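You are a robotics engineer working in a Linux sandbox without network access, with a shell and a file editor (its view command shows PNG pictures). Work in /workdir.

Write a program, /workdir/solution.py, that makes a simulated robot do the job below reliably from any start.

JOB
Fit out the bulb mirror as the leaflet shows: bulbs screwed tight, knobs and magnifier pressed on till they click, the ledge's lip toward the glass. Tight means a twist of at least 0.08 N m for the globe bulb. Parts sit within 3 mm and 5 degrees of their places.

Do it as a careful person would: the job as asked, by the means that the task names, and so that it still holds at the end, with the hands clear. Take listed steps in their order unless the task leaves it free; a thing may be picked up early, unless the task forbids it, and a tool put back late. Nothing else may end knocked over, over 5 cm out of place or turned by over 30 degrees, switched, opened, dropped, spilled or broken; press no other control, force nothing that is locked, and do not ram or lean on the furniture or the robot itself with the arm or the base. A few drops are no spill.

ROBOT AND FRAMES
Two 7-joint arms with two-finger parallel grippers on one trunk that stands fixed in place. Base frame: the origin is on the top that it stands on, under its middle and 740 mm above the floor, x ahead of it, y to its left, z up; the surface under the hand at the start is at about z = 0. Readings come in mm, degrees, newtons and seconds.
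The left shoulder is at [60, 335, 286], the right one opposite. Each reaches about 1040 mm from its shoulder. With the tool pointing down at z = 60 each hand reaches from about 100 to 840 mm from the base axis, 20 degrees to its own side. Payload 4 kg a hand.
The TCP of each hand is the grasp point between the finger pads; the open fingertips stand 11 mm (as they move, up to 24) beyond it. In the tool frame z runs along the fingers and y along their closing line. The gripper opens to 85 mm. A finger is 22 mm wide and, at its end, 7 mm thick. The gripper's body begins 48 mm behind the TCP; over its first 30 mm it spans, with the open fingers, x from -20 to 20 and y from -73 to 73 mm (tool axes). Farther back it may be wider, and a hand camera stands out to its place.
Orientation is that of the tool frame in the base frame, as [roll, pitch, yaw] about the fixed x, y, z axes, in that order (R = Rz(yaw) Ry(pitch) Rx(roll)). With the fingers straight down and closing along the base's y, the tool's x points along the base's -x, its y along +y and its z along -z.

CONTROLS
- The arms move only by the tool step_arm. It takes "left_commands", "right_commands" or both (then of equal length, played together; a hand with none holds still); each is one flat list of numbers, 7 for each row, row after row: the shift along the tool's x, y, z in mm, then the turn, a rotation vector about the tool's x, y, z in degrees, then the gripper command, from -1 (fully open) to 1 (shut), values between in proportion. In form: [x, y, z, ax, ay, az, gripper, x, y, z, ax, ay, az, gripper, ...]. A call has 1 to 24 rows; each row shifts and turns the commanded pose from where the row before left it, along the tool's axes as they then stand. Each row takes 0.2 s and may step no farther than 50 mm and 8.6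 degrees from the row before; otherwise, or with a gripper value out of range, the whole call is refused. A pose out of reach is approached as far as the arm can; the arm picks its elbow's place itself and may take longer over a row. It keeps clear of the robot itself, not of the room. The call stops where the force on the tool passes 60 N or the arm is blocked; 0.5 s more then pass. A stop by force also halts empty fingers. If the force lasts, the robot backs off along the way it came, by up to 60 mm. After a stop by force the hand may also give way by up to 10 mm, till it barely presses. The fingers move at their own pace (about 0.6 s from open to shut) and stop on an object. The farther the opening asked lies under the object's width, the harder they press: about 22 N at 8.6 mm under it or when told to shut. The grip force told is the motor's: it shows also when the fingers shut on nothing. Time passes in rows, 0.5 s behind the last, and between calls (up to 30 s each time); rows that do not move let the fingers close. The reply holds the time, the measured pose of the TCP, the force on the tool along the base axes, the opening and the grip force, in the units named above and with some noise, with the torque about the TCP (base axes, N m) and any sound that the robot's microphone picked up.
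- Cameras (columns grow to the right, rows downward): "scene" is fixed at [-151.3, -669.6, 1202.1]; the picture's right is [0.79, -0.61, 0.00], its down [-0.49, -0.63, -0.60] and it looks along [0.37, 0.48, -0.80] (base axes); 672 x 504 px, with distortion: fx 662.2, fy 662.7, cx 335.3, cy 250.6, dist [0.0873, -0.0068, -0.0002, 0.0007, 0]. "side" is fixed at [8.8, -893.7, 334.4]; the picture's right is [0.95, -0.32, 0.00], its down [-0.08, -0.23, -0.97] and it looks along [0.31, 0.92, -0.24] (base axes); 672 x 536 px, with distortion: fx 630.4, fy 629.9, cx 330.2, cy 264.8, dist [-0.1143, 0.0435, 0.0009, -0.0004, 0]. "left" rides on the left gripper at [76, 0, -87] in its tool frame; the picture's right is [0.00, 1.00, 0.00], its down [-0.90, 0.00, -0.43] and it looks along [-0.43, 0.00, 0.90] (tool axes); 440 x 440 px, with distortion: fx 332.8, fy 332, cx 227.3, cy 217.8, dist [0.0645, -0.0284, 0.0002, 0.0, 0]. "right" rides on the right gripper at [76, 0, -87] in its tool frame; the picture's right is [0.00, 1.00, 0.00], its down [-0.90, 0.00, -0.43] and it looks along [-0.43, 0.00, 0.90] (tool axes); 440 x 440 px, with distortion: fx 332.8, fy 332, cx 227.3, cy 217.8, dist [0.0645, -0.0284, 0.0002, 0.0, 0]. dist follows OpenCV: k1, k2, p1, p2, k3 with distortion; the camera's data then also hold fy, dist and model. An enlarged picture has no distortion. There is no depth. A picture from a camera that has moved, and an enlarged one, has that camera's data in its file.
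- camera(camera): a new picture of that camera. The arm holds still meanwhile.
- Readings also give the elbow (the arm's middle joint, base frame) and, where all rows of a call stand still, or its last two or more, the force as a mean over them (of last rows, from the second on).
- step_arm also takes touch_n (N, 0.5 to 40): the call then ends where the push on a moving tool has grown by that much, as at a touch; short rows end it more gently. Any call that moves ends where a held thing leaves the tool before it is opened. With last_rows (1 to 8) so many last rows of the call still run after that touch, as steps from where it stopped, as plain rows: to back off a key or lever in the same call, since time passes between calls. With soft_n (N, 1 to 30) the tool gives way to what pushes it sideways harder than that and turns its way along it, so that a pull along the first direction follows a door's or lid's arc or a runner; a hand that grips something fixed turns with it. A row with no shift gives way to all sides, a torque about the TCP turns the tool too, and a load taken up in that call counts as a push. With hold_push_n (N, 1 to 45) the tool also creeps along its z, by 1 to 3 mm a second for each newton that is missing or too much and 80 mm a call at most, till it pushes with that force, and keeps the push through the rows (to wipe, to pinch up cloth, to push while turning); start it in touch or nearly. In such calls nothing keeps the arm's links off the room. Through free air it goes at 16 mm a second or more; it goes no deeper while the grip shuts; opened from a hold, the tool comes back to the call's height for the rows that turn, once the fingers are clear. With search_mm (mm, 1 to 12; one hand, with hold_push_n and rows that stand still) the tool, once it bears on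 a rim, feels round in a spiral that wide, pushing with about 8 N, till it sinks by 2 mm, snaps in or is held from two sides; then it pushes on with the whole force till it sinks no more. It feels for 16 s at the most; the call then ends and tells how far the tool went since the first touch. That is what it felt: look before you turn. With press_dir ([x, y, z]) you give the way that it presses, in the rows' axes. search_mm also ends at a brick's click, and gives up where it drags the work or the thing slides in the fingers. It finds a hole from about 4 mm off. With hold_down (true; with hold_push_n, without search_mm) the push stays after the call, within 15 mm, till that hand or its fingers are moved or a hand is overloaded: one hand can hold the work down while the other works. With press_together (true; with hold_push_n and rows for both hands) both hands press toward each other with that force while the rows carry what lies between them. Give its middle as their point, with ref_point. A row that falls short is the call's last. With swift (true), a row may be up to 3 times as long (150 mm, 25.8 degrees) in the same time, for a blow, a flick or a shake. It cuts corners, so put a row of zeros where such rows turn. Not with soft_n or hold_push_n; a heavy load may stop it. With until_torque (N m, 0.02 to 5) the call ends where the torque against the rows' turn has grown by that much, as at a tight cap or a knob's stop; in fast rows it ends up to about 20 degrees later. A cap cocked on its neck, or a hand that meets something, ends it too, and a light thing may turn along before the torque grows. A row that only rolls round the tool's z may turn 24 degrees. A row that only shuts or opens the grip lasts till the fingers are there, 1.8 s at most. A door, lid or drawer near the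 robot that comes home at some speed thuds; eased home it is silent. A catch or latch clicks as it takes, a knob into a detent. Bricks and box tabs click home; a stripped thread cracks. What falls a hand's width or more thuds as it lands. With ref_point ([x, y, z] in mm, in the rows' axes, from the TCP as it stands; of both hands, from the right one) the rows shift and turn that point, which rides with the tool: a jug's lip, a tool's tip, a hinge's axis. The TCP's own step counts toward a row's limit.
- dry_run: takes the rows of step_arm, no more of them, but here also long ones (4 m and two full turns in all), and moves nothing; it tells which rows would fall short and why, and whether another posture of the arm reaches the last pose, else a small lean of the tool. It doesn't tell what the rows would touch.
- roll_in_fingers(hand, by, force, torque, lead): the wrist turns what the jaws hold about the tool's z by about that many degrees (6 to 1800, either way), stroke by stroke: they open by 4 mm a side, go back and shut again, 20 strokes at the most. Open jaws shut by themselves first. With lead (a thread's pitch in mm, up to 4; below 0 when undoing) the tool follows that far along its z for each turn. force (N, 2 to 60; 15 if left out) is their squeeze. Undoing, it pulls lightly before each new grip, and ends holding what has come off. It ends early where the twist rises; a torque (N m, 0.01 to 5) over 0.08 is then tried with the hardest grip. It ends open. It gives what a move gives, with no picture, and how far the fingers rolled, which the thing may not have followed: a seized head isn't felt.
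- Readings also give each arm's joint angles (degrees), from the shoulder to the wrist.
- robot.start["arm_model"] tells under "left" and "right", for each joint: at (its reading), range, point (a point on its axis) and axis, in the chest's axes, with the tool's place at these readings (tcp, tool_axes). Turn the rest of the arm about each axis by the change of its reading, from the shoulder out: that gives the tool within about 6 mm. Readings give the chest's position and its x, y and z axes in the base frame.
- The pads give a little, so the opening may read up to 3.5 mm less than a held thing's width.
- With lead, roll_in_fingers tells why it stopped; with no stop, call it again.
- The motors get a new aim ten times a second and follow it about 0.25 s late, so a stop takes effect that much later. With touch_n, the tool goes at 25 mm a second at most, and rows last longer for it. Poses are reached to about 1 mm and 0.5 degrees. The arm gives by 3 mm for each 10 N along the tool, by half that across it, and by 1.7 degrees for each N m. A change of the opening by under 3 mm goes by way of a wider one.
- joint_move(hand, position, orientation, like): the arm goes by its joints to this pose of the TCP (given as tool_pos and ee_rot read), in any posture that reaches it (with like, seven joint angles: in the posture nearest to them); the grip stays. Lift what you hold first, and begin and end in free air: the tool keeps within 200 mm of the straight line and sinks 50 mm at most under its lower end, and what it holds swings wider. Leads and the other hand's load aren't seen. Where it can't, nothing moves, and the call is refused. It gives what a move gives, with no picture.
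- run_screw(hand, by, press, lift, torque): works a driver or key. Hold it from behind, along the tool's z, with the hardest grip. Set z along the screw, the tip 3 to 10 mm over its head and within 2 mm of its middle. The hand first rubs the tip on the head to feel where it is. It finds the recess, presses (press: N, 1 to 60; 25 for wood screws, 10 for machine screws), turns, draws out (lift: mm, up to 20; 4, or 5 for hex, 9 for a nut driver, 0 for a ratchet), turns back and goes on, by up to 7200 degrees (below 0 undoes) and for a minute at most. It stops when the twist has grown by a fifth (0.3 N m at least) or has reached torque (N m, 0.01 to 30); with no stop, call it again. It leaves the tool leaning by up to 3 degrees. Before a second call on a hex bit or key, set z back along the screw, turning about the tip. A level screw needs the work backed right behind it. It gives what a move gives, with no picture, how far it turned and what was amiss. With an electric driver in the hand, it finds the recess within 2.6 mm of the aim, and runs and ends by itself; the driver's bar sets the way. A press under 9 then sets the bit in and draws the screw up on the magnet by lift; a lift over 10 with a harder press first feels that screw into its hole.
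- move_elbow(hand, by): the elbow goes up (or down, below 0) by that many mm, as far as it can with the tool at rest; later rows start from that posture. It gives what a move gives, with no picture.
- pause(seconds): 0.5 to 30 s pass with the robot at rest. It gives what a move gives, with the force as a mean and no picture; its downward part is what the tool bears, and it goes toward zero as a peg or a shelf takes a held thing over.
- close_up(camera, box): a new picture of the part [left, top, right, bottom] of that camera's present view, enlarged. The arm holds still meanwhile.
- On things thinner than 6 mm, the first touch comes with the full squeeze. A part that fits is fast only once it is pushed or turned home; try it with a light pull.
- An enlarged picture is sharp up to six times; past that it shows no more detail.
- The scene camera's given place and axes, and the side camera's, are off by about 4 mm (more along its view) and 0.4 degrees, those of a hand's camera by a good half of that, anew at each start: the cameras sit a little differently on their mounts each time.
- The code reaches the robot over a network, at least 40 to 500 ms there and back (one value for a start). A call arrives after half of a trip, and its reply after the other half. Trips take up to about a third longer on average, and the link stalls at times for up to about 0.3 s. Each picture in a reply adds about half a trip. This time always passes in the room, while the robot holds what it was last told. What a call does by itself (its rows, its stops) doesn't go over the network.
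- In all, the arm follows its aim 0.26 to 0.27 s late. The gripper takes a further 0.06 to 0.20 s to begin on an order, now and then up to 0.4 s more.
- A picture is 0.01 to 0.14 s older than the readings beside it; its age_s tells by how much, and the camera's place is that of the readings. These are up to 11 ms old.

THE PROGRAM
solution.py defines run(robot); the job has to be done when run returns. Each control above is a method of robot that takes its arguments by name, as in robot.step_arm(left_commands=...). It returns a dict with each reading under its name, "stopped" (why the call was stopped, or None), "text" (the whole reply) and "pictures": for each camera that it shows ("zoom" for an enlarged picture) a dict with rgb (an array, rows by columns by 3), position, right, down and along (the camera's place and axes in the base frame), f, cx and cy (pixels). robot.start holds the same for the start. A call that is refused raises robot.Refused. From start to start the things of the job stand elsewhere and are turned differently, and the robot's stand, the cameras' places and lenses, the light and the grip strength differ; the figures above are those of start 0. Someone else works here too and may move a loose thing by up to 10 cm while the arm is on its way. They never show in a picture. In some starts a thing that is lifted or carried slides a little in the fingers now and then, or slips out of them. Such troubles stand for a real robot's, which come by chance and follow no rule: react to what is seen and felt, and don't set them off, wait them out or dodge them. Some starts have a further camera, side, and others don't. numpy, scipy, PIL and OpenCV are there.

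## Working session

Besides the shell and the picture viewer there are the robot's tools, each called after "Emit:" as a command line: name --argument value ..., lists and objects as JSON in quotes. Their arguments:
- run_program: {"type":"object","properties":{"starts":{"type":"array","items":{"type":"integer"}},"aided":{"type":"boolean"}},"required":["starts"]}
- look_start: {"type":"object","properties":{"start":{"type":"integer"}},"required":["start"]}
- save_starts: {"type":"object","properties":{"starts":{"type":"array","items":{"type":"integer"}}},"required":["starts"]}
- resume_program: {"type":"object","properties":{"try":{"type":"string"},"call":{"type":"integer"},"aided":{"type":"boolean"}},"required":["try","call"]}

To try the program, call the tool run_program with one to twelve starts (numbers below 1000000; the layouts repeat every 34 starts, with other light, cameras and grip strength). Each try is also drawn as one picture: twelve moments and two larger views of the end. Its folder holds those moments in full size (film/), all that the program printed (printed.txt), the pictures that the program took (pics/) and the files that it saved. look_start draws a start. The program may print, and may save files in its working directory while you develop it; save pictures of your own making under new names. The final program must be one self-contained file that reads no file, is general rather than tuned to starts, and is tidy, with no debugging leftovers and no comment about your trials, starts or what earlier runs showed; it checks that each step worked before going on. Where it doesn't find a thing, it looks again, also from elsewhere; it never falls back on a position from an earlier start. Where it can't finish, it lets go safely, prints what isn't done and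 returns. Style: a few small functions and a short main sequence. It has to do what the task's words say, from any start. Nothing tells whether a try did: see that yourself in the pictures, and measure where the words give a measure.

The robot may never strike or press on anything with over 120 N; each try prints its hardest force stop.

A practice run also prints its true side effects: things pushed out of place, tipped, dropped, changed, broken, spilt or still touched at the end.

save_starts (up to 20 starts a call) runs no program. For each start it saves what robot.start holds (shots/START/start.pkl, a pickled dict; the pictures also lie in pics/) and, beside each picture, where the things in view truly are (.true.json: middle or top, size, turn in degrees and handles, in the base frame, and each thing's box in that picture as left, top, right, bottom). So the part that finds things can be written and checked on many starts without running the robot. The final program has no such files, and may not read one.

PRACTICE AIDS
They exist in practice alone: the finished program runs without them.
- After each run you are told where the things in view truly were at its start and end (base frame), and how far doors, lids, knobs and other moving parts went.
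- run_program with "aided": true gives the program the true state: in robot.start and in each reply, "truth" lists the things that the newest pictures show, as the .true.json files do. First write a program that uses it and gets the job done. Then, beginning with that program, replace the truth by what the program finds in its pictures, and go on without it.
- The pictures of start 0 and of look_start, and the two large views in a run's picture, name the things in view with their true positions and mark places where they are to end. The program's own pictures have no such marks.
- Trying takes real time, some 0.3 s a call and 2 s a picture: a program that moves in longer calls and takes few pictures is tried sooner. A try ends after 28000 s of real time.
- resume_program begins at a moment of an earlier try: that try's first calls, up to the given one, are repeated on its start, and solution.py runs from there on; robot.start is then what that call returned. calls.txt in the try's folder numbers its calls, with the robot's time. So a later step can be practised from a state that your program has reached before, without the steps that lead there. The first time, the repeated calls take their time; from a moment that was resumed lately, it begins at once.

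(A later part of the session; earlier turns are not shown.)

```bash
cd /workdir && cat src/10_geometry.py src/20_shapes.py src/25_hand.py
```

```text
"""Fits out the bulb mirror in the leaflet's order: ledge, knobs, magnifier, left bulbs, right bulbs.

Lengths are in mm and angles in degrees. A pose is a 4 x 4 matrix, in the base frame unless said otherwise.
"""
from collections import namedtuple
from functools import lru_cache
from itertools import product

import cv2
import numpy as np
from scipy import ndimage
from scipy.spatial import ConvexHull
from scipy.spatial.transform import Rotation

X, Y, Z = np.eye(3)


class Trouble(Exception):
    """A step did not work out."""


# ---------------------------------------------------------------- poses

def pose(position=(0, 0, 0), axes=np.eye(3)):
    matrix = np.eye(4)
    matrix[:3, :3], matrix[:3, 3] = axes, position
    return matrix


def shift(x=0, y=0, z=0):
    return pose((x, y, z))


def turn(x=0, y=0, z=0):
    return pose(axes=cv2.Rodrigues(np.radians([x, y, z]))[0])


def nudge(six):
    """The pose for a shift and a rotation vector."""
    return pose(six[:3], turn(*six[3:])[:3, :3])


def difference(start, end):
    """The shift and the rotation vector, in the axes of start, that lead to end."""
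    step = inv(start) @ end
    return np.r_[step[:3, 3], Rotation.from_matrix(step[:3, :3]).as_rotvec(degrees=True)]


def inv(matrix):
    return np.linalg.inv(matrix)


def apply(matrix, points):
    return np.asarray(points) @ matrix[:3, :3].T + matrix[:3, 3]


def raised(matrix, height):
    return shift(z=height) @ matrix


def norm(vectors):
    return np.linalg.norm(vectors, axis=-1)


def unit(vectors):
    return vectors / np.maximum(norm(vectors), 1e-9)[..., None]


def angle(a, b):
    return np.degrees(np.arccos(np.clip(np.dot(unit(a), unit(b)), -1, 1)))


def tipped(start, end):
    """The shortest turn that takes one direction to another."""
    aside = np.cross(start, [0.1, 0.7, 0.3]) * 1e-9
    axis = np.cross(start, end) + aside
    return turn(*axis / norm(axis) * angle(start, end))


# ---------------------------------------------------------------- shapes

def box(xs, ys, zs):
    return np.array(list(product(xs, ys, zs)), float)


def lathe(*profile, at=(0, 0), sides=36):
    """The corners of a body of revolution about z, from pairs of radius and height."""
    around = np.linspace(0, 2 * np.pi, sides, endpoint=False)
    return np.array([(at[0] + r * np.cos(a), at[1] + r * np.sin(a), z) for r, z in profile for a in around])


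def directions(count):
    """Unit vectors spread evenly over the sphere."""
    z = np.linspace(-1, 1, 2 * count + 1)[1::2]
    around = np.arange(count) * np.pi * (3 - 5 ** 0.5)
    return np.c_[np.sqrt(1 - z * z) * np.cos(around), np.sqrt(1 - z * z) * np.sin(around), z]


class Shape:
    """A body of convex pieces. A camera knows it by its flat marks and, if it has a tint, by its outline."""

    def __init__(self, name, pieces, marks=(), tint=None):
        self.name, self.pieces, self.marks, self.tint = name, pieces, marks, tint
        self.corners = np.vstack(pieces)


class Thing:
    def __init__(self, shape, where):
        self.shape, self.pose = shape, where

    @property
    def centre(self):
        return self.pose[:3, 3]

    def pieces(self):
        return [apply(self.pose, piece) for piece in self.shape.pieces]


# The frame's origin lies on its top face, with y toward the top of the mirror.
SLOT = (0, -109)
KNOB_PINS = [(-75, -109), (75, -109)]
MAGNIFIER_PIN = (55, 65)
SOCKETS = [(x, y) for x in (-125, 125) for y in (5, -75, 85)]
FRAME = Shape("frame",
              [box((-160, 160), (-135, 125), (-34, 0))]
              + [lathe((8, 0), (3, 12), at=pin, sides=8) for pin in KNOB_PINS + [MAGNIFIER_PIN]]
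              + [lathe((15, 0), (15, 4), at=socket, sides=8) for socket in SOCKETS],
              [lathe((15, 4), at=socket) for socket in SOCKETS]
              + [lathe((8, 2), at=pin) for pin in KNOB_PINS + [MAGNIFIER_PIN]]
              + [box((-35.5, 35.5), (-112.1, -105.9), [0]), box((-91.7, 91.7), (-82.8, 110.7), [0.7])])

# The work board carries the bulb holder and a low rack.
BOARD = Shape("work board",
              [box((-170, 170), (-450, 450), (-6, 0)), box((-106, 106), (222, 358), (0, 21)),
               box((91, 109), (-330, -270), (0, 10))],
              [box((-170, 170), (-450, 450), [0]), box((-106, 106), (222, 358), [21])]
              + [lathe((7.5, 21), at=hole) for hole in product((-76, 0, 76), (252, 328))])

# The leaflet leans back from its foot, with the wall behind it.
SHEET = np.vstack([box([0], (-210, 210), [2]), box([150], (-210, 210), [262])])
LEAFLET = Shape("leaflet", [np.vstack([SHEET, box([190], (-210, 210), (0, 265))]),
                            box((185, 400), (-800, 800), (0, 900))], [SHEET])

TRUNK = Shape("trunk", [lathe((47, 0), (47, 45)), lathe((35, 45), (35, 85)), box((-105, 75), (-25, 25), (85, 105)),
                        np.vstack([lathe((17, 105)), lathe((17, 900), at=(-160, 0))])]
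              + [lathe((47, 0), (47, 340), at=(60, y)) for y in (-330, 330)])

KNOB = Shape("knob", [lathe((13.3, -10), (14, -9), (14, 8.5), (12.5, 10))], tint="gold")
MAGNIFIER = Shape("magnifier", [lathe((26, -9), (27, -8), (27, 7.5), (26, 9))], [lathe((24, 9))], tint="any")

# The bulb's origin is the middle of its globe; the ledge's is that of its plate, with y toward the lip's side.
GLOBE = 19.9
STEM = [(12.7, -15.5), (10.7, -31.5), (6.8, -31.6), (6.8, -48.5), (3.5, -51.5)]
BULB = Shape("bulb", [directions(400) * GLOBE, lathe(*STEM[:2]), lathe(*STEM[2:])], tint="any")
LEDGE = Shape("ledge", [np.vstack([box(*(np.outer([34.1, 1.6, 22.1] + 0.9 * axis, (-1, 1)))) for axis in (X, Y, Z)]),
                        box((-35, 35), (1, 11.5), (19, 23))], tint="gold")


def fingertip(width):
    """How far the fingertips stand beyond the TCP at that opening."""
    return 10.9 + 55 * (np.sqrt(1 - (width / 114.3 - 0.089) ** 2) - 0.756)


def finger_pieces(width):
    """The pieces of both fingers in the tool's axes, each with eight corners."""
    tip, inner = fingertip(width), width / 2
    pad = box((-11, 11), (inner, inner + 7.5), (tip - 38, tip))
    back = box((-11, 11), (inner + 7, inner + 14), (tip - 45, tip - 6))
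    link = box((-18, 18), (inner + 2, inner + 33), (0, tip - 38))
    link[::2] = box((-20, 20), (5, 64 + width / 8), [-58 - width / 5])
    return [piece * [1, side, 1] for piece in (pad, back, link) for side in (-1, 1)]


# The gripper's body, the camera with its mount, and the wrist.
BODY = [box((-22, 22), (-40, 40), (-100, -48)), box((-40, 40), (-66, 66), (-100, -70)),
        box((-58, 103), (-18, 18), (-137, -80)), box((-48, 83), (-50, 50), (-171, -134)),
        box((-48, 48), (-48, 48), (-360, -171))]
```

```bash
cd /workdir && cat src/30_vision.py src/35_finding.py
```

```text
# ---------------------------------------------------------------- seeing

def tints_of(rgb):
    """The picture as it is, and channels in which gold and pink reach about 100."""
    r, g, b = np.moveaxis(rgb, -1, 0)
    return {"any": rgb, "gold": 125 * (np.minimum(r, g) - b) / (g + 20), "pink": 750 * ((r + b) / 2 - g) / (g + 20)}


class View:
    """A picture of a hand's camera, with the parts masked that the own fingers hide."""

    def __init__(self, picture, arm):
        self.arm, self.tool = arm, arm.pose
        self.f, self.middle = picture["f"], np.array([picture["cx"], picture["cy"]])
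        self.given = pose(picture["position"], np.c_[picture["right"], picture["down"], picture["along"]])
        self.tints = tints_of(cv2.GaussianBlur(picture["rgb"].astype(np.float32), (0, 0), 0.8))
        self.free = np.ones(picture["rgb"].shape[:2], np.float32)
        self.hide(apply(self.tool, piece) for piece in finger_pieces(arm.width))

    @property
    def camera(self):
        return self.given @ nudge(self.arm.mount)

    def pixels(self, points, matrix=None):
        """Where points show in the picture, and their depth; matrix takes them to the camera's axes."""
        local = apply(inv(self.camera) if matrix is None else matrix, points)
        depth = np.maximum(local[..., 2], 1)
        return self.middle + self.f * local[..., :2] / depth[..., None], depth

    def rays(self, pixels):
        return unit(np.c_[(pixels - self.middle) / self.f, np.ones(len(pixels))]) @ self.camera[:3, :3].T

    def hide(self, pieces):
        for piece in pieces:
            hull = cv2.convexHull(np.clip(self.pixels(piece)[0], -9000, 9000).astype(np.int32))
            cv2.fillConvexPoly(self.free, hull, 0)
            cv2.polylines(self.free, [hull], True, 0, 5)

    def sees(self, pixels):
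        return sample(self.free, pixels, 0)[..., 0] > 0.99

    def grain(self):
        """For each pixel the direction across its edge, as a complex number of twice the angle and size up to 1."""
        slopes = [cv2.Sobel(self.tints["any"], -1, 1 - k, k) / 4 for k in (0, 1)]
        doubled = ((slopes[0] + 1j * slopes[1]) ** 2).sum(axis=2)
        return self.free * doubled / (abs(doubled) + 150)


def sample(image, pixels, outside=np.nan):
    flat = pixels.reshape(-1, 2).astype(np.float32)
    rows = np.resize(flat, (len(flat) // 1000 + 1, 1000, 2))
    values = cv2.remap(image, rows, None, cv2.INTER_LINEAR, borderValue=[outside] * 4).reshape(rows.size // 2, -1)
    return values[:len(flat)].reshape(*pixels.shape[:-1], values.shape[1])


def outline(view, pieces, matrix, solid):
    """Points along the visible outline of convex pieces, with their pixels and outward normals there."""
    hulls = []
    for piece in pieces:
        pixels, depth = view.pixels(piece, matrix)
        if depth.min() > 20:
            order = cv2.convexHull(pixels.astype(np.float32), returnPoints=False)[:, 0]
            order = np.r_[order, order[0]]
            hulls.append((piece[order], pixels[order[:-1]], unit(np.diff(pixels[order], axis=0)[:, ::-1] * [1, -1])))
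    found = [np.zeros((0, 7))]
    for ring, _, normals in hulls:
        run = np.r_[0, np.cumsum(norm(np.diff(ring, axis=0)))]
        steps = np.arange(1, run[-1], max(2, run[-1] / 120))
        points = np.c_[tuple(np.interp(steps, run, column) for column in ring.T)]
        pixels, depth = view.pixels(points, matrix)
        normals = normals[np.searchsorted(run, steps, "right") - 1]
        beside = pixels + normals * (view.f / depth)[:, None]
        keep = view.sees(pixels)
        for other, vertices, outward in hulls:
            if solid and other is not ring:
                keep &= (beside @ outward.T - (vertices * outward).sum(axis=1)).max(axis=1) > 0
        found.append(np.c_[points, pixels, normals][keep])
    return np.vstack(found)


def edges(view, shape, matrix, span):
    """For the shape's lines: points, the edge nearby (pixel, normal), how clear it is (0 to 1), and how far off."""
    eye = inv(matrix)[:3, 3]
    marks = [mark for mark in shape.marks if (eye[2] - mark[0, 2]) * (mark[0, 2] + 0.1) > 0]
    lines = np.vstack([outline(view, shape.pieces if shape.tint else [], matrix, True),
                       outline(view, marks, matrix, False)])
    points, pixels, normals = np.split(lines, [3, 5], axis=1)
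    scale = view.f / view.pixels(points, matrix)[1]
    offsets = np.maximum(span * scale, 2.5)[:, None] * np.linspace(-1, 1, 21)
    probes = pixels[:, None] + offsets[..., None] * normals[:, None]
    image, step = view.tints[shape.tint or "any"], (normals * np.maximum(offsets[:, 11:12], 1))[:, None]
    across, along = (np.nan_to_num(sample(image, probes - way) - sample(image, probes + way))
                     for way in (step, step[..., ::-1] * [1, -1]))
    rise = across[..., 0] if shape.tint == "gold" else norm(across)
    rise = np.maximum(rise - norm(along), 0) * view.sees(probes)
    peaks = (rise[:, 1:-1] >= rise[:, :-2]) & (rise[:, 1:-1] > rise[:, 2:])
    merit = peaks * np.sqrt(rise[:, 1:-1]) * (1 - 0.6 * np.linspace(-0.9, 0.9, 19) ** 2)
    rows, best = np.arange(len(points)), merit.argmax(axis=1) + 1
    before, top, after = (rise[rows, best + k] for k in (-1, 0, 1))
    between = np.clip((after - before) / (2 * (2 * top - before - after) + 1e-6), -0.5, 0.5)
    off = offsets[rows, best] + between * offsets[:, 11]
    clear = peaks[rows, best - 1] * top ** 2 / (top ** 2 + 64)
    return points, pixels + off[:, None] * normals, normals, clear, abs(off) / np.maximum(scale, 1)


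def adjust(views, shape, place, sigma, spans):
    """Fits the numbers, each expected within sigma of 0, that place(numbers, view) turns into a pose in a camera."""
    def gaps(numbers):
        found = [np.zeros(0)]
        for view, (points, targets, normals, _, _) in zip(views, seen):
            pixels, depth = view.pixels(points, place(numbers, view))
            found.append(((pixels - targets) * normals).sum(axis=1) * depth / view.f / (span / 4))
        return np.concatenate(found)

    numbers, prior = np.zeros(len(sigma)), np.diag(1 / np.square(sigma))
    for span in spans:
        seen = [edges(view, shape, place(numbers, view), span) for view in views]
        trust = np.concatenate([[]] + [clear / np.sqrt(len(clear) + 1) for *_, clear, _ in seen])
        gap = gaps(numbers)
        slopes = np.array([(gaps(numbers + 0.01 * row) - gap) / 0.01 for row in np.eye(len(sigma))])
        step = np.zeros(len(sigma))
        for width in (9, 4, 2, 1, 1):
            weighted = slopes * trust / (1 + (gap + step @ slopes) ** 2 / width)
            step = -np.linalg.solve(weighted @ slopes.T + prior, weighted @ gap + prior @ numbers)
        numbers = numbers + step
    return numbers


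def agreement(views, shape, where):
    """The share of the shape's visible lines that lie on edges in the pictures."""
    seen = [edges(view, shape, inv(view.camera) @ where, 2) for view in views]
    return sum(clear[off < 1].sum() for *_, clear, off in seen) / (sum(len(off) for *_, off in seen) + 15)


def fit(views, shape, guess, sigma=(8, 8, 8, 15, 15, 15), spans=(7, 5, 3.5, 2.5, 1.5, 1), axes=np.eye(3)):
    """The pose near the guess that fits the pictures best, and its agreement; sigma is meant along the axes."""
    pivot = pose(guess[:3, 3], axes)
    before, after = {view: inv(view.camera) @ pivot for view in views}, inv(pivot) @ guess
    six = adjust(views, shape, lambda six, view: before[view] @ nudge(six) @ after, sigma, spans)
    where = pivot @ nudge(six) @ after
    return where, agreement(views, shape, where)


def calibrate(views, frame):
    """Finds how the cameras really sit on the hands, from views of the frame from several sides."""
    arms = list(dict.fromkeys(view.arm for view in views))

    def place(numbers, view):
        mount = view.arm.mount + numbers[6 + 6 * arms.index(view.arm):][:6]
        return inv(view.given @ nudge(mount)) @ frame.pose @ nudge(numbers[:6])

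    sigma = [9] * 6 + [3, 3, 4, 0.4, 0.4, 0.4] * len(arms)
    numbers = adjust(views, FRAME, place, sigma, (7, 5, 3, 2, 1.2, 1, 0.8)).reshape(-1, 6)
    frame.pose = frame.pose @ nudge(numbers[0])
    for arm, mount in zip(arms, numbers[1:]):
        arm.mount = arm.mount + mount


# ---------------------------------------------------------------- finding things

CELL = 2.0
CORNER = np.array([-200.0, -760.0])
GROUND = CORNER + CELL * np.moveaxis(np.indices((520, 760)), 0, -1)
SEARCHED = (abs(GROUND[..., 1]) < 640) & (GROUND[..., 0] > 0) & (GROUND[..., 0] < 740)


def cells(points):
    """The ground cells under the points."""
    index = np.rint((points[..., :2] - CORNER) / CELL).astype(int)
    return tuple(np.clip(index[..., k], 0, GROUND.shape[k] - 1) for k in (0, 1))


def views_of(views, point, count=5):
    """The nearest views that show the point."""
    showing = [view for view in views if view.sees(view.pixels(point[None])[0])[0]]
    return sorted(showing, key=lambda view: norm(view.camera[:3, 3] - point))[:count]


def distinct(rated, apart):
    """Of rated poses, the best ones first, without those that lie near a better one."""
    kept = []
    for _, where in sorted(rated, key=lambda pair: -pair[0]):
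        if all(norm(where[:2, 3] - other[:2, 3]) > apart for other in kept):
            kept.append(where)
    return kept


def mosaic(views, tint, z, area):
    """For each ground cell of the area, the share of the views that show the tint there at that height."""
    points, tinted, seen = np.insert(GROUND[area], 2, z, axis=1), 0, 0
    for view in views:
        pixels = view.pixels(points)[0]
        sees = view.sees(pixels)
        tinted, seen = tinted + sees * (sample(view.tints[tint], pixels)[:, 0] > 50), seen + sees
    share = np.zeros(area.shape, np.float32)
    share[area] = tinted / np.maximum(seen, 2)
    return share


def rectangles(views, tint, size, z, area, count):
    """The poses at that height at which a rectangle of that size best covers a tinted patch."""
    share, inner = mosaic(views, tint, z, area), (np.array(size)[::-1] / CELL).astype(int) | 1
    left, top, columns, rows = cv2.boundingRect((share > 0.3).astype(np.uint8))
    side, found = int(np.hypot(columns, rows)) + 30, []
    for yaw in np.arange(0, 180, np.degrees(16 / norm(size))):
        matrix = cv2.getRotationMatrix2D((0, 0), -yaw, 1)
        matrix[:, 2] = side / 2 - matrix[:, :2] @ [left + columns / 2, top + rows / 2]
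        turned = cv2.warpAffine(share, matrix, (side, side))
        inside, around = (cv2.boxFilter(turned, -1, inner + rim, normalize=False, borderType=0) for rim in (0, 8))
        merit = (2 * inside - around) / inner.prod()
        for _ in range(count):
            _, best, _, at = cv2.minMaxLoc(merit)
            cv2.circle(merit, at, int(inner.min()), 0, -1)
            column, row = cv2.invertAffineTransform(matrix) @ np.r_[at, 1]
            found.append((best, shift(*CORNER + CELL * np.array([row, column]), z) @ turn(z=yaw)))
    return distinct([(merit, where) for merit, where in found if merit > 0.15], min(size) / 2)[:count]


def round_spots(views, radius, heights, area, count):
    """The places where the views show a round outline of that radius; each edge pixel votes for its middle."""
    coarse, area = GROUND[::2, ::2], area[::2, ::2]
    votes, seen = np.zeros((2, len(heights), *area.shape))
    for view in views:
        grain = view.grain()
        thin = (cv2.Canny(view.tints["any"].astype(np.uint8), 10, 20) > 0) & (abs(grain) > 0.1)
        pixels, across = np.argwhere(thin)[:, ::-1], np.sqrt(grain[thin])
        rays, eye = view.rays(pixels), view.camera[:3, 3]
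        normals = radius * unit(np.cross(rays, view.rays(pixels + np.c_[-across.imag, across.real])))
        for k, z in enumerate(heights):
            for start in (eye + normals, eye - normals):
                length = (z - start[:, 2]) / np.minimum(rays[:, 2], -0.1)
                rows, columns = cells(start + length[:, None] * rays + CELL / 2)
                np.add.at(votes[k], (rows // 2, columns // 2), abs(across) * length / view.f)
            seen[k][area] += view.sees(view.pixels(np.insert(coarse[area], 2, z, axis=1))[0])
    merit = ndimage.gaussian_filter(votes, (0, 0.7, 0.7)) - ndimage.gaussian_filter(votes, (0, 2, 2))
    merit *= (seen > 1) / (seen + 1)
    peaks = np.argwhere((merit == ndimage.maximum_filter(merit, 5)) & (merit > merit.max() / 8))
    return distinct([(merit[k, i, j], shift(*coarse[i, j], heights[k])) for k, i, j in peaks], radius / 2)[:count]


def lineness(view, points, tangents, blur):
    """How well edges of the view run through the points along the tangents, from -1 to 1."""
    grain = view.grain()
    pixels, depth = view.pixels(points)
    grain = cv2.GaussianBlur(np.dstack([grain.real, grain.imag]), (0, 0), blur * view.f / depth.mean())
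    along = unit(view.pixels(points + tangents)[0] - pixels) @ [1, 1j]
    return -((sample(grain, pixels, 0) @ [1, 1j]) * along.conj() ** 2).real


def best_fit(views, shape, guesses, **options):
    """Of several guesses at one thing: the best agreement that fitting reaches, and that pose."""
    fits = [fit(views_of(views, guess[:3, 3]), shape, guess, **options)[::-1] for guess in guesses]
    return max(fits, key=lambda pair: pair[0], default=(0, None))


def find_large(views, shape, guesses):
    agreeing, where = best_fit(views, shape, guesses, sigma=(15, 15, 2, 0.5, 0.5, 4), spans=(14, 10, 7, 5, 3, 2, 1.5))
    if agreeing < 0.35:
        raise Trouble(f"the {shape.name} is not to be seen")
    return Thing(shape, where)


def find_frame(views):
    spots = rectangles(views, "pink", (320, 260), 39, SEARCHED, 1)
    return find_large(views, FRAME, [spot @ turn(z=yaw) @ shift(y=5) for spot in spots for yaw in (0, 180)])


def find_facing(views, shape, xs, z):
    """Finds the board or the leaflet, which face the robot, by their straight edges."""
    places = box(np.arange(*xs, 6), np.arange(-300, 300, 6), [z])
    sides = np.array([mark[ends] for mark in shape.marks if len(mark) == 4
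                      for ends in ([0, 1], [0, 2], [1, 3], [2, 3])])
    points, tangents = np.linspace(sides[:, 0], sides[:, 1], 8, axis=1), unit(np.diff(sides, axis=1))
    merit = sum(lineness(view, places[:, None, None] + points, tangents, 4) for view in views)
    merit = np.sqrt(np.maximum(merit.mean(axis=2), 0)).sum(axis=1)
    return find_large(views, shape, distinct([(merit[k], shift(*places[k])) for k in np.argsort(-merit)[:60]], 15)[:4])


def stem_axis(views, centre):
    """The axis of a bulb with its globe there, for which both flanks of the stem lie on edges."""
    axes = directions(2000)
    axes = axes[centre[2] - 48 * axes[:, 2] > -3]
    heights = np.arange(-18, -49, -3)
    radii = np.interp(-heights, [-z for _, z in STEM], [r for r, _ in STEM])[:, None]
    merit = 0
    for view in views:
        ray = unit(centre - view.camera[:3, 3])
        middle, aside = heights[:, None] * axes[:, None], radii * unit(np.cross(axes, ray))[:, None]
        flanks = lineness(view, centre + middle + np.array([aside, -aside]), axes[:, None], 1.2)
        shown = norm(np.cross(middle + aside, ray)) > GLOBE + 2
        merit = merit + (shown * (flanks.min(axis=0) + 0.2 * flanks.max(axis=0) - 0.15)).sum(axis=1)
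    return axes[merit.argmax()]


def find_bulbs(views, area):
    globe, rated = Shape("globe", BULB.pieces[:1], tint="any"), []
    for spot in round_spots(views, GLOBE, np.arange(18, 92, 6), area, 18 if area is SEARCHED else 4):
        agreeing, where = best_fit(views, globe, [spot], sigma=(5, 5, 8, 0.1, 0.1, 0.1))
        if agreeing > 0.3:
            axes = [stem_axis(views_of(views, where[:3, 3], 9), where[:3, 3])] + [Z] * int(where[2, 3] > 47)
            guesses = [shift(*where[:3, 3]) @ tipped(Z, axis) for axis in axes]
            rated.append(best_fit(views, BULB, guesses, sigma=(1, 1, 1, 3, 3, 3), spans=(2.5, 1.5, 1)))
    return rated


def find_magnifiers(views, area):
    return [best_fit(views, MAGNIFIER, [raised(spot, -drop) @ turn(x=flip) for drop, flip in ((9, 0), (3, 0), (4, 180))],
                     sigma=(4, 4, 4, 6, 6, 6))
            for spot in round_spots(views, 25.5, np.arange(12, 66, 6), area, 6 if area is SEARCHED else 2)]


def find_gold(views, area, shape, rests):
    """Finds gold parts; each way to rest is told by the size from above, the middle's height and the attitudes."""
    return [best_fit(views, shape, [spot @ turn(z=yaw) @ attitude for attitude in attitudes for yaw in (0, 180)],
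                     sigma=(5, 5, 5, 8, 8, 8))
            for (size, height, attitudes), floor in product(rests, (5, 40))
            for spot in rectangles(views, "gold", size, floor + height, area, 4 if area is SEARCHED else 2)]


def find_knobs(views, area):
    return find_gold(views, area, KNOB, [((26, 26), 10, [turn()]), ((26, 20), 14, [turn(x=90)])])


def find_ledges(views, area):
    return find_gold(views, area, LEDGE, [((70, 46), 4, [turn(x=90), turn(x=-102)]),
                                          ((70, 14), 23, [turn(), turn(x=180)])])


FINDERS = {LEDGE: find_ledges, KNOB: find_knobs, MAGNIFIER: find_magnifiers, BULB: find_bulbs}
```

```bash
cd /workdir && cat dev/base.py dev/e5.py dev/e7.py dev/off.py dev/t5.py; cat solution.py | tail -30
```

```text
import numpy as np, cv2, pickle, json
from scipy.spatial.transform import Rotation as Rot
np.set_printoptions(precision=2, suppress=True, linewidth=160)
def down(yaw=0., lean=0.):
    """tool down; yaw about base z from the start attitude; lean>0 tips the fingers forward"""
    return Rot.from_euler('z',yaw,degrees=True).as_matrix()@Rot.from_euler('y',-lean,degrees=True).as_matrix()@np.diag([-1.,1,-1])
class Arm:
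    def __init__(s,robot,side,sh):
        s.r=robot; s.side=side; s.sh=sh; s.g=-1. if sh['last'][side+'_width']>80 else 1.; s.sync()
    def sync(s): s.cp=s.p; s.cR=s.R
    def __getitem__(s,k): return s.sh['last'][s.side+'_'+k]
    @property
    def p(s): return np.array(s['tool_pos'],float)
    @property
    def R(s): return Rot.from_euler('xyz',s['ee_rot'],degrees=True).as_matrix()
    def note(s,rep,tag=''):
        s.sh['last']=rep
        extra=[l for l in rep['text'].split('\n') if not l.startswith(('left_','right_','chest','time')) and 'joints allow' not in l]
        print(f"[{rep['time']:.1f}] {s.side} {tag} p={s['tool_pos']} r={s['ee_rot']} F={s['wrist_force']} T={s['wrist_torque']} w={s['width']} gf={s['finger_force']} {[e[:110] for e in extra] or ''}".replace(', ',','))
        return rep
    def rows(s,rows,tag='',**kw):
        rows=np.array(rows,float).reshape(-1,7); s.g=rows[-1,6]
        rep=s.note(s.r.step_arm(**{s.side+'_commands':[float(x) for x in rows.ravel()]},**kw),tag)
        for r in rows: s.cp=s.cp+s.cR@r[:3]; s.cR=s.cR@Rot.from_rotvec(r[3:6],degrees=True).as_matrix()
        if rep['stopped'] or 'hold_push_n' in kw or 'soft_n' in kw or np.linalg.norm(s.cp-s.p)>5: s.sync()
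        return rep
    def call(s,name,**kw):
        rep=s.note(getattr(s.r,name)(hand=s.side,**kw),name); s.sync(); return rep
    def plan(s,p,R=None,step=45,turn=8,g=None,p0=None,R0=None):
        p0=s.cp if p0 is None else p0; R0=s.cR if R0 is None else R0
        R=R0 if R is None else R; g=s.g if g is None else g
        d=np.array(p,float)-p0; rv=Rot.from_matrix(R0.T@R).as_rotvec(degrees=True)
        n=max(1,int(np.ceil(max(np.linalg.norm(d)/step,np.linalg.norm(rv)/turn))))
        out=[]
        for i in range(n):
            Ri=R0@Rot.from_rotvec(rv*i/n,degrees=True).as_matrix()
            out.append([*(Ri.T@d/n),*(rv/n),g])
        return out
    def go(s,p,R=None,step=45,turn=8,g=None,tag='go',**kw):
        rows=s.plan(p,R,step,turn,g)
        for i in range(0,len(rows),24):
            rep=s.rows(rows[i:i+24],tag,**kw)
            if rep['stopped']: break
        return rep
    def grip(s,g,n=1): return s.rows([[0,0,0,0,0,0,g]]*n,'grip')
    def width(s,w): return s.grip(1-2*w/85.)
def arms(robot):
    sh={'last':robot.start}
    return Arm(robot,'left',sh),Arm(robot,'right',sh)
def things(rep,name): return [t for t in rep.get('truth',[]) if name in t['name']]
CAMP=np.array([76.,0,-87]); 
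def camR():
    a=np.array([-0.4316,0,0.9021]); r=np.array([0,1.,0]); return np.array([r,np.cross(a,r),a]).T
def view_pose(target,dist,yaw,lean,off=0.):
    """tool pose so that target is at dist on the ray that is off degrees above the optical axis"""
    R=down(yaw,lean); C=R@camR()
    d=C@np.array([0,-np.sin(np.radians(off)),np.cos(np.radians(off))])
    return np.array(target)-d*dist-R@CAMP,R
def proj(pic,P):
    d=np.atleast_2d(P)-pic['position']; z=d@pic['along']
    return np.c_[pic['cx']+pic['f']*(d@pic['right'])/z,pic['cy']+pic['f']*(d@pic['down'])/z]
def zoom(robot,arm,P,half):
    C=arm.R@camR(); pos=arm.p+arm.R@CAMP; d=C.T@(np.array(P)-pos)
    u=227+333*d[0]/d[2]; v=218+333*d[1]/d[2]; h=333*half/d[2]
    return robot.close_up(camera=arm.side,box=[max(0,int(u-h)),max(0,int(v-h)),min(440,int(u+h)),min(440,int(v+h))])['pictures']['zoom']
def zoomfix(robot,cam,P,half):
    pic=robot.start['pictures'][cam]; u,v=proj(pic,P)[0]; h=pic['f']*half/((np.array(P)-pic['position'])@pic['along'])
    H,W=pic['rgb'].shape[:2]
    return robot.close_up(camera=cam,box=[max(0,int(u-h)),max(0,int(v-h)),min(W,int(u+h)),min(H,int(v+h))])['pictures']['zoom']

def tell(robot,name,near=None,cam='scene'):
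    r=robot.camera(camera=cam)
    for t in things(r,name):
        if near is None or np.linalg.norm(np.array(t['centre'][:2])-near[:2])<60: print('   TRUTH',t['name'],t['centre'],t.get('yaw'),t.get('tilt'),t.get('foot_top_z'))
Z=np.array([0,0,1.])
import time
def ext(w): return 11+57.15*(np.sqrt(1-(w/114.3-.089)**2)-.756)
def fr(y,z): return np.array([np.cross(y,z),y,z]).T
def run(robot):
    L,R=arms(robot); t0=time.time()
    L.go([350,450,330])
    loc=lambda x,y,z: np.array([363+y,-95-x,z])
    R.go([430,-330,100],down(0))
    for w in (85,70,39,0):
        R.width(w); R.go([430,-330,36]); R.go([430,-330,10],touch_n=3,step=1.5); print('ext',ext(w),R.p[2]-6); R.go([430,-330,45])
    R.grip(-1)
    u=np.array([.292,.956,0]); n=Z; w=np.cross(u,n); c=np.array([224,-388,13.]); Ro=np.array([u,n,w]).T
    a=np.radians(18); z=-np.cos(a)*n-np.sin(a)*w; Rt=fr(u,z); tip=c+13*w+(-7+1+11*np.sin(a))*n; p=tip-ext(70)*z
    R.go([430,-330,150]); R.go(p+120*Z,Rt); R.go(p+15*Z); R.go(p,step=5); R.grip(1); Rin=R.R.T@Ro; pin=R.R.T@(c-R.p)
    R.go(p+150*Z); robot.camera(camera='right'); tell(robot,'ledge',None,'right')
    s=np.radians(45-9)
    w2=np.array([0,np.sin(s),np.cos(s)]); n2=np.array([0,-np.cos(s),np.sin(s)]); u2=np.cross(n2,w2); Ro2=np.array([u2,n2,w2]).T; c2=np.array([400,0,200.])
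    Rt=Ro2@Rin.T; R.go([400,-200,220]); R.go(c2-Rt@pin,Rt)
    Ro2=R.R@Rin; c2=R.p+R.R@pin; u2,n2,w2=Ro2.T
    Rl=fr(-n2,-w2); pl=c2+w2*(23-20+ext(14))
    L.go(pl+w2*100,Rl,g=1-2*34/85); robot.camera(camera='left'); robot.camera(camera='scene')
    L.go(pl+w2*30); L.go(pl,step=5,touch_n=5); robot.camera(camera='left'); robot.camera(camera='right'); zoomfix(robot,'scene',c2,120)
    L.grip(1); Rin=L.R.T@Ro2; pin=L.R.T@(c2-L.p); R.note(R.sh['last']); R.grip(-1); R.go(R.cp-R.cR[:,2]*80); R.go([350,-400,300],down(0))
    tell(robot,'ledge',None,'left')
    Ro3=np.array([[0,-1.,0],[1,0,0],[0,0,1]]).T; c3=loc(0,-110+4.5,38+23); Rt=Ro3@Rin.T; p=c3-Rt@pin
    print(Rt,pin)
    L.go(p+60*Z,Rt); L.go(p+6*Z); tell(robot,'ledge',None,'left')
    L.go(p-30*Z,touch_n=4,step=2); tell(robot,'ledge',None,'left')
    L.rows([[0,0,0,0,0,0,1]]*10,'push',hold_push_n=10); L.rows([[0,0,0,0,0,0,1]]*10,'push',hold_push_n=20); tell(robot,'ledge',None,'left')
    L.width(34); L.go(L.cp+80*Z); tell(robot,'ledge',None,'left')
    print('real',time.time()-t0)
    src,dst=[333,322],loc(-125,85,0)
    L.go([*dst[:2],180],down(0))
    L.go([*src,160],down(0),g=-0.5); L.go([*src,65]); L.grip(1); L.go([*src,160]); L.go([*dst[:2],160])
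    L.go([*dst[:2],110]); L.go([*dst[:2],70],touch_n=3,step=3)
    L.call('roll_in_fingers',by=1400,force=15,torque=0.05,lead=2.8); tell(robot,'globe',dst,'left')
    print('real',time.time()-t0)
    L.grip(1)
    for i in range(24):
        L.rows([[0,0,0,0,0,3,1]]+[[0,0,0,0,0,0,1]]*6,'tw')
        if i%4==3: tell(robot,'globe',dst,'left')
    L.width(60); L.go(L.cp+80*Z); tell(robot,'frame')
import sys
def ext(w): return 11+57.15*(np.sqrt(1-(w/114.3-.089)**2)-.756)
def run(robot):
    sys.stdout=open('log.txt','w')
    L,R=arms(robot)
    loc=lambda x,y,z: np.array([363+y,-95-x,z])
    R.go([350,-350,300]); 
    for yaw,lean,d in ((170,0,450),(110,40,450),(180,50,450)):
        L.go(*view_pose([40,0,80],d,yaw,lean,0)); robot.close_up(camera='left',box=[0,0,440,440])
    L.go([350,250,330],down(180)); L.go([350,250,330],down(270))
    H=np.array([350,-200,250.])
    L.go(*view_pose(H-[0,0,20],350,270,64.5,0))
    for src,w in (([333,-454,32.5],28),([322,-311,28],54)):
        R.go([*src[:2],120],down(0),g=1-2*(w+25)/85); R.go(src); R.grip(1); R.go([*src[:2],110]); R.go(H)
        robot.close_up(camera='right',box=[60,220,400,440]); zoom(robot,L,H-[0,0,20],35)
        R.go(H,Rot.from_euler('x',60,degrees=True).as_matrix()@down(0)); zoom(robot,L,H+R.R[:,2]*20,35)
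        R.go(H,down(0)); R.go([*src[:2],110]); R.go(src); R.width(w+25); R.go([*src[:2],120])
    R.grip(-1); R.go([330,-300,330],down(90)); L.go([350,250,330],down(180))
    src,dst=[333,322],loc(-125,85,0)
    L.go([*src,160],down(180),g=-0.5); L.go([*src,65]); L.grip(1); L.go([*src,160]); H=np.array([350,150,250.]); L.go(H)
    R.go(*view_pose(H-[0,0,25],300,90,64.5,0)); zoom(robot,R,H-[0,0,25],45); robot.close_up(camera='left',box=[60,160,400,440])
    L.go(H,down(270)); zoom(robot,R,H-[0,0,25],45)
    R.go([330,-400,330],down(0))
    L.go([*dst[:2],160]); L.go([*dst[:2],110]); L.go([*dst[:2],70],touch_n=3,step=3)
    def roll(a,g,**kw):
        n=int(np.ceil(abs(a)/24)); L.rows([[0,0,0,0,0,a/n,g]]*n,'roll',**kw); print('J7',L['joint angles'][6])
    o=1-2*52/85; c=1-2*33/85
    for k,amt in enumerate((320,320,320)):
        L.grip(o); roll(-160-L['joint angles'][6] if k<2 else -170-L['joint angles'][6],o); L.grip(c)
        n=14; L.rows([[0,0,2.8*amt/360/n,0,0,amt/n,c]]*n,'screw'); tell(robot,'globe',dst,'left')
    L.grip(o); roll(-150-L['joint angles'][6],o); L.grip(1)
    for i in range(40):
        L.rows([[0,0,0,0,0,5,1]]+[[0,0,0,0,0,0,1]]*6,'tw')
        if i%5==4: tell(robot,'globe',dst,'left')
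    L.width(60); L.go(L.cp+80*Z); tell(robot,'frame'); sys.stdout.flush()
"""offline harness: loads src/ and run pictures"""
import sys,glob,json,os,time
sys.path.insert(0,'/workdir/tools')
from grid import load
from mont import mont
from lay import truth
_src=''.join(open(f).read() for f in sorted(glob.glob('/workdir/src/*.py')))
open('/tmp/sol_all.py','w').write(_src)
exec(compile(_src,'/tmp/sol_all.py','exec'))
np.set_printoptions(precision=2,suppress=True,linewidth=170)
_a=np.array([-0.4316,0,0.9021]); _CAM=pose((76,0,-87),np.c_[Y,np.cross(_a,Y),_a])
class FakeArm:
    def __init__(s,side): s.side=side; s.mount=np.zeros(6); s.width=85; s.pose=np.eye(4)
def mkview(f,arm,width=85,tool=None):
    p=load(f); g=pose(p['position'],np.c_[p['right'],p['down'],p['along']])
    arm.pose=g@inv(_CAM) if tool is None else tool; arm.width=width
    v=View(p,arm); v.file=f; return v
def run8(s):
    d=f'/workdir/runs/008_start{s}'; meta=json.load(open(d+'/meta.json')); arms={k:FakeArm(k) for k in('left','right')}; V=[]
    for f,m in zip(sorted(glob.glob(d+'/pics/*zoom.png')),meta):
        v=mkview(f,arms[m['side']],85,pose(m['p'],np.array(m['R']))); v.tag=m['tag']; V.append(v)
    return V,arms
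def draw(view,items,s=2,span=None):
    im=cv2.resize(view.tints['any'][...,::-1].astype(np.uint8),None,fx=s,fy=s,interpolation=cv2.INTER_CUBIC)
    cs,_=cv2.findContours(cv2.resize(view.free.astype(np.uint8),None,fx=s,fy=s,interpolation=cv2.INTER_NEAREST),cv2.RETR_LIST,cv2.CHAIN_APPROX_SIMPLE); cv2.drawContours(im,cs,-1,(255,255,0),1)
    for shape,T in items:
        M=inv(view.camera)@T
        P,t,_,c,_=edges(view,shape,M,span or 1)
        for u in view.pixels(P,M)[0]: cv2.circle(im,tuple(np.round((u+.5)*s-.5).astype(int)),1 if s>1 else 0,(0,200,0),-1)
        if span:
            for u in t[c>.5]: cv2.circle(im,tuple(np.round((u+.5)*s-.5).astype(int)),0,(0,0,255),-1)
    return im
def tr(s,name): return [t for t in truth(s%34) if t['name'].endswith(name)]
def true_frame(s):
    t=tr(s,'frame')[0]; return shift(*t['centre'][:2],40)@turn(z=t['yaw'])@shift(y=5)
def crop(view,items,P,half=60,size=220,span=None):
    px,d=view.pixels(np.array([P],float)); h=half*view.f/d[0]; s=4
    im=draw(view,items,s,span); c=(px[0]+.5)*s
    k=size/(2*h*s); M=np.array([[k,0,size/2-k*c[0]],[0,k,size/2-k*c[1]]])
    return cv2.warpAffine(im,M,(size,size),flags=cv2.INTER_AREA)
def show(T): return f"{T[:3,3].round(0)}t{angle(T[:3,2],Z):.0f}"
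exec(open('/workdir/dev/off.py').read())
for s in map(int,sys.argv[1:]):
    V,arms=run8(s); t=time.time()
    F=find_frame(V); t1=time.time(); calibrate(V,F); t2=time.time()
    print(s,'frame',difference(true_frame(s),F.pose),agreement(V,FRAME,F.pose).round(2),round(t1-t,1),round(t2-t1,1))
    B=find_facing(V,BOARD,(220,480),6); t3=time.time(); print('  board',B.pose[:3,3],B.pose[:2,0],tr(s,'board')[0]['centre'],agreement(V,BOARD,B.pose).round(2),round(t3-t2,1))
    try:
        L=find_facing(V,LEAFLET,(420,680),0); print('  leaflet',L.pose[:3,3]+[96.5,0,0],L.pose[:2,0],tr(s,'leaflet')[0]['centre'],agreement(V,LEAFLET,L.pose).round(2),round(time.time()-t3,1))
    except Trouble as e: print(e)
    for sh,f in FINDERS.items():
        t=time.time(); R=f(V,SEARCHED); print('  ',sh.name,round(time.time()-t,1),' '.join(f"{a:.2f}{show(T)}" for a,T in sorted(R,key=lambda p:-p[0])[:8 if sh is BULB else 5]))
        print('      true',[(t['centre'],t['tilt']) for t in tr(s,sh.name)])
    H,W=pic['rgb'].shape[:2]
    return robot.close_up(camera=cam,box=[max(0,int(u-h)),max(0,int(v-h)),min(W,int(u+h)),min(H,int(v+h))])['pictures']['zoom']

def tell(robot,name,near=None,cam='scene'):
    r=robot.camera(camera=cam)
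    for t in things(r,name):
        if near is None or np.linalg.norm(np.array(t['centre'][:2])-near[:2])<60: print('   TRUTH',t['name'],t['centre'],t.get('yaw'),t.get('tilt'),t.get('foot_top_z'))
Z=np.array([0,0,1.])
import sys
def run(robot):
    sys.stdout=open('log.txt','w')
    L,R=arms(robot)
    L.note=lambda rep,tag='': (L.sh.__setitem__('last',rep),rep)[1]
    R.go([350,-450,300])
    sg=1 if L['joint angles'][6]>0 else -1
    L.go([350,250,300],down(sg*90)); L.go([350,250,300],down(sg*179)); L.go([350,100,200],down(180))
    L.sync(); L.sync=lambda:None
    def t(tag,row,n=1,**kw):
        L.rows([row+[-1]]*n,**kw); print(tag,row,n,L.p-L.cp,Rot.from_matrix(L.R@L.cR.T).as_rotvec(degrees=True),L['joint angles'])
    for i in range(3): t('zero',[0,0,0,0,0,0])
    for i in range(5): t('z',[0,0,5,0,0,0])
    for i in range(4): t('x',[.3,0,0,0,0,0])
    for i in range(4): t('x',[-.3,0,0,0,0,0])
    for i in range(4): t('ry',[0,0,0,0,.15,0])
    for i in range(4): t('ry',[0,0,0,0,-.15,0])
    for i in range(2): t('z',[0,0,-2,0,0,0],10); t('z',[0,0,2,0,0,0],10)
    for i in range(2): t('z',[0,0,-40,0,0,0],3); t('z',[0,0,40,0,0,0],3)
    for i in range(2): t('zt',[0,0,-2,0,0,0],3,touch_n=5); t('zt',[0,0,2,0,0,0],3,touch_n=5)
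    for i in range(3): t('zero',[0,0,0,0,0,0],5)
    sys.stdout.flush()
```

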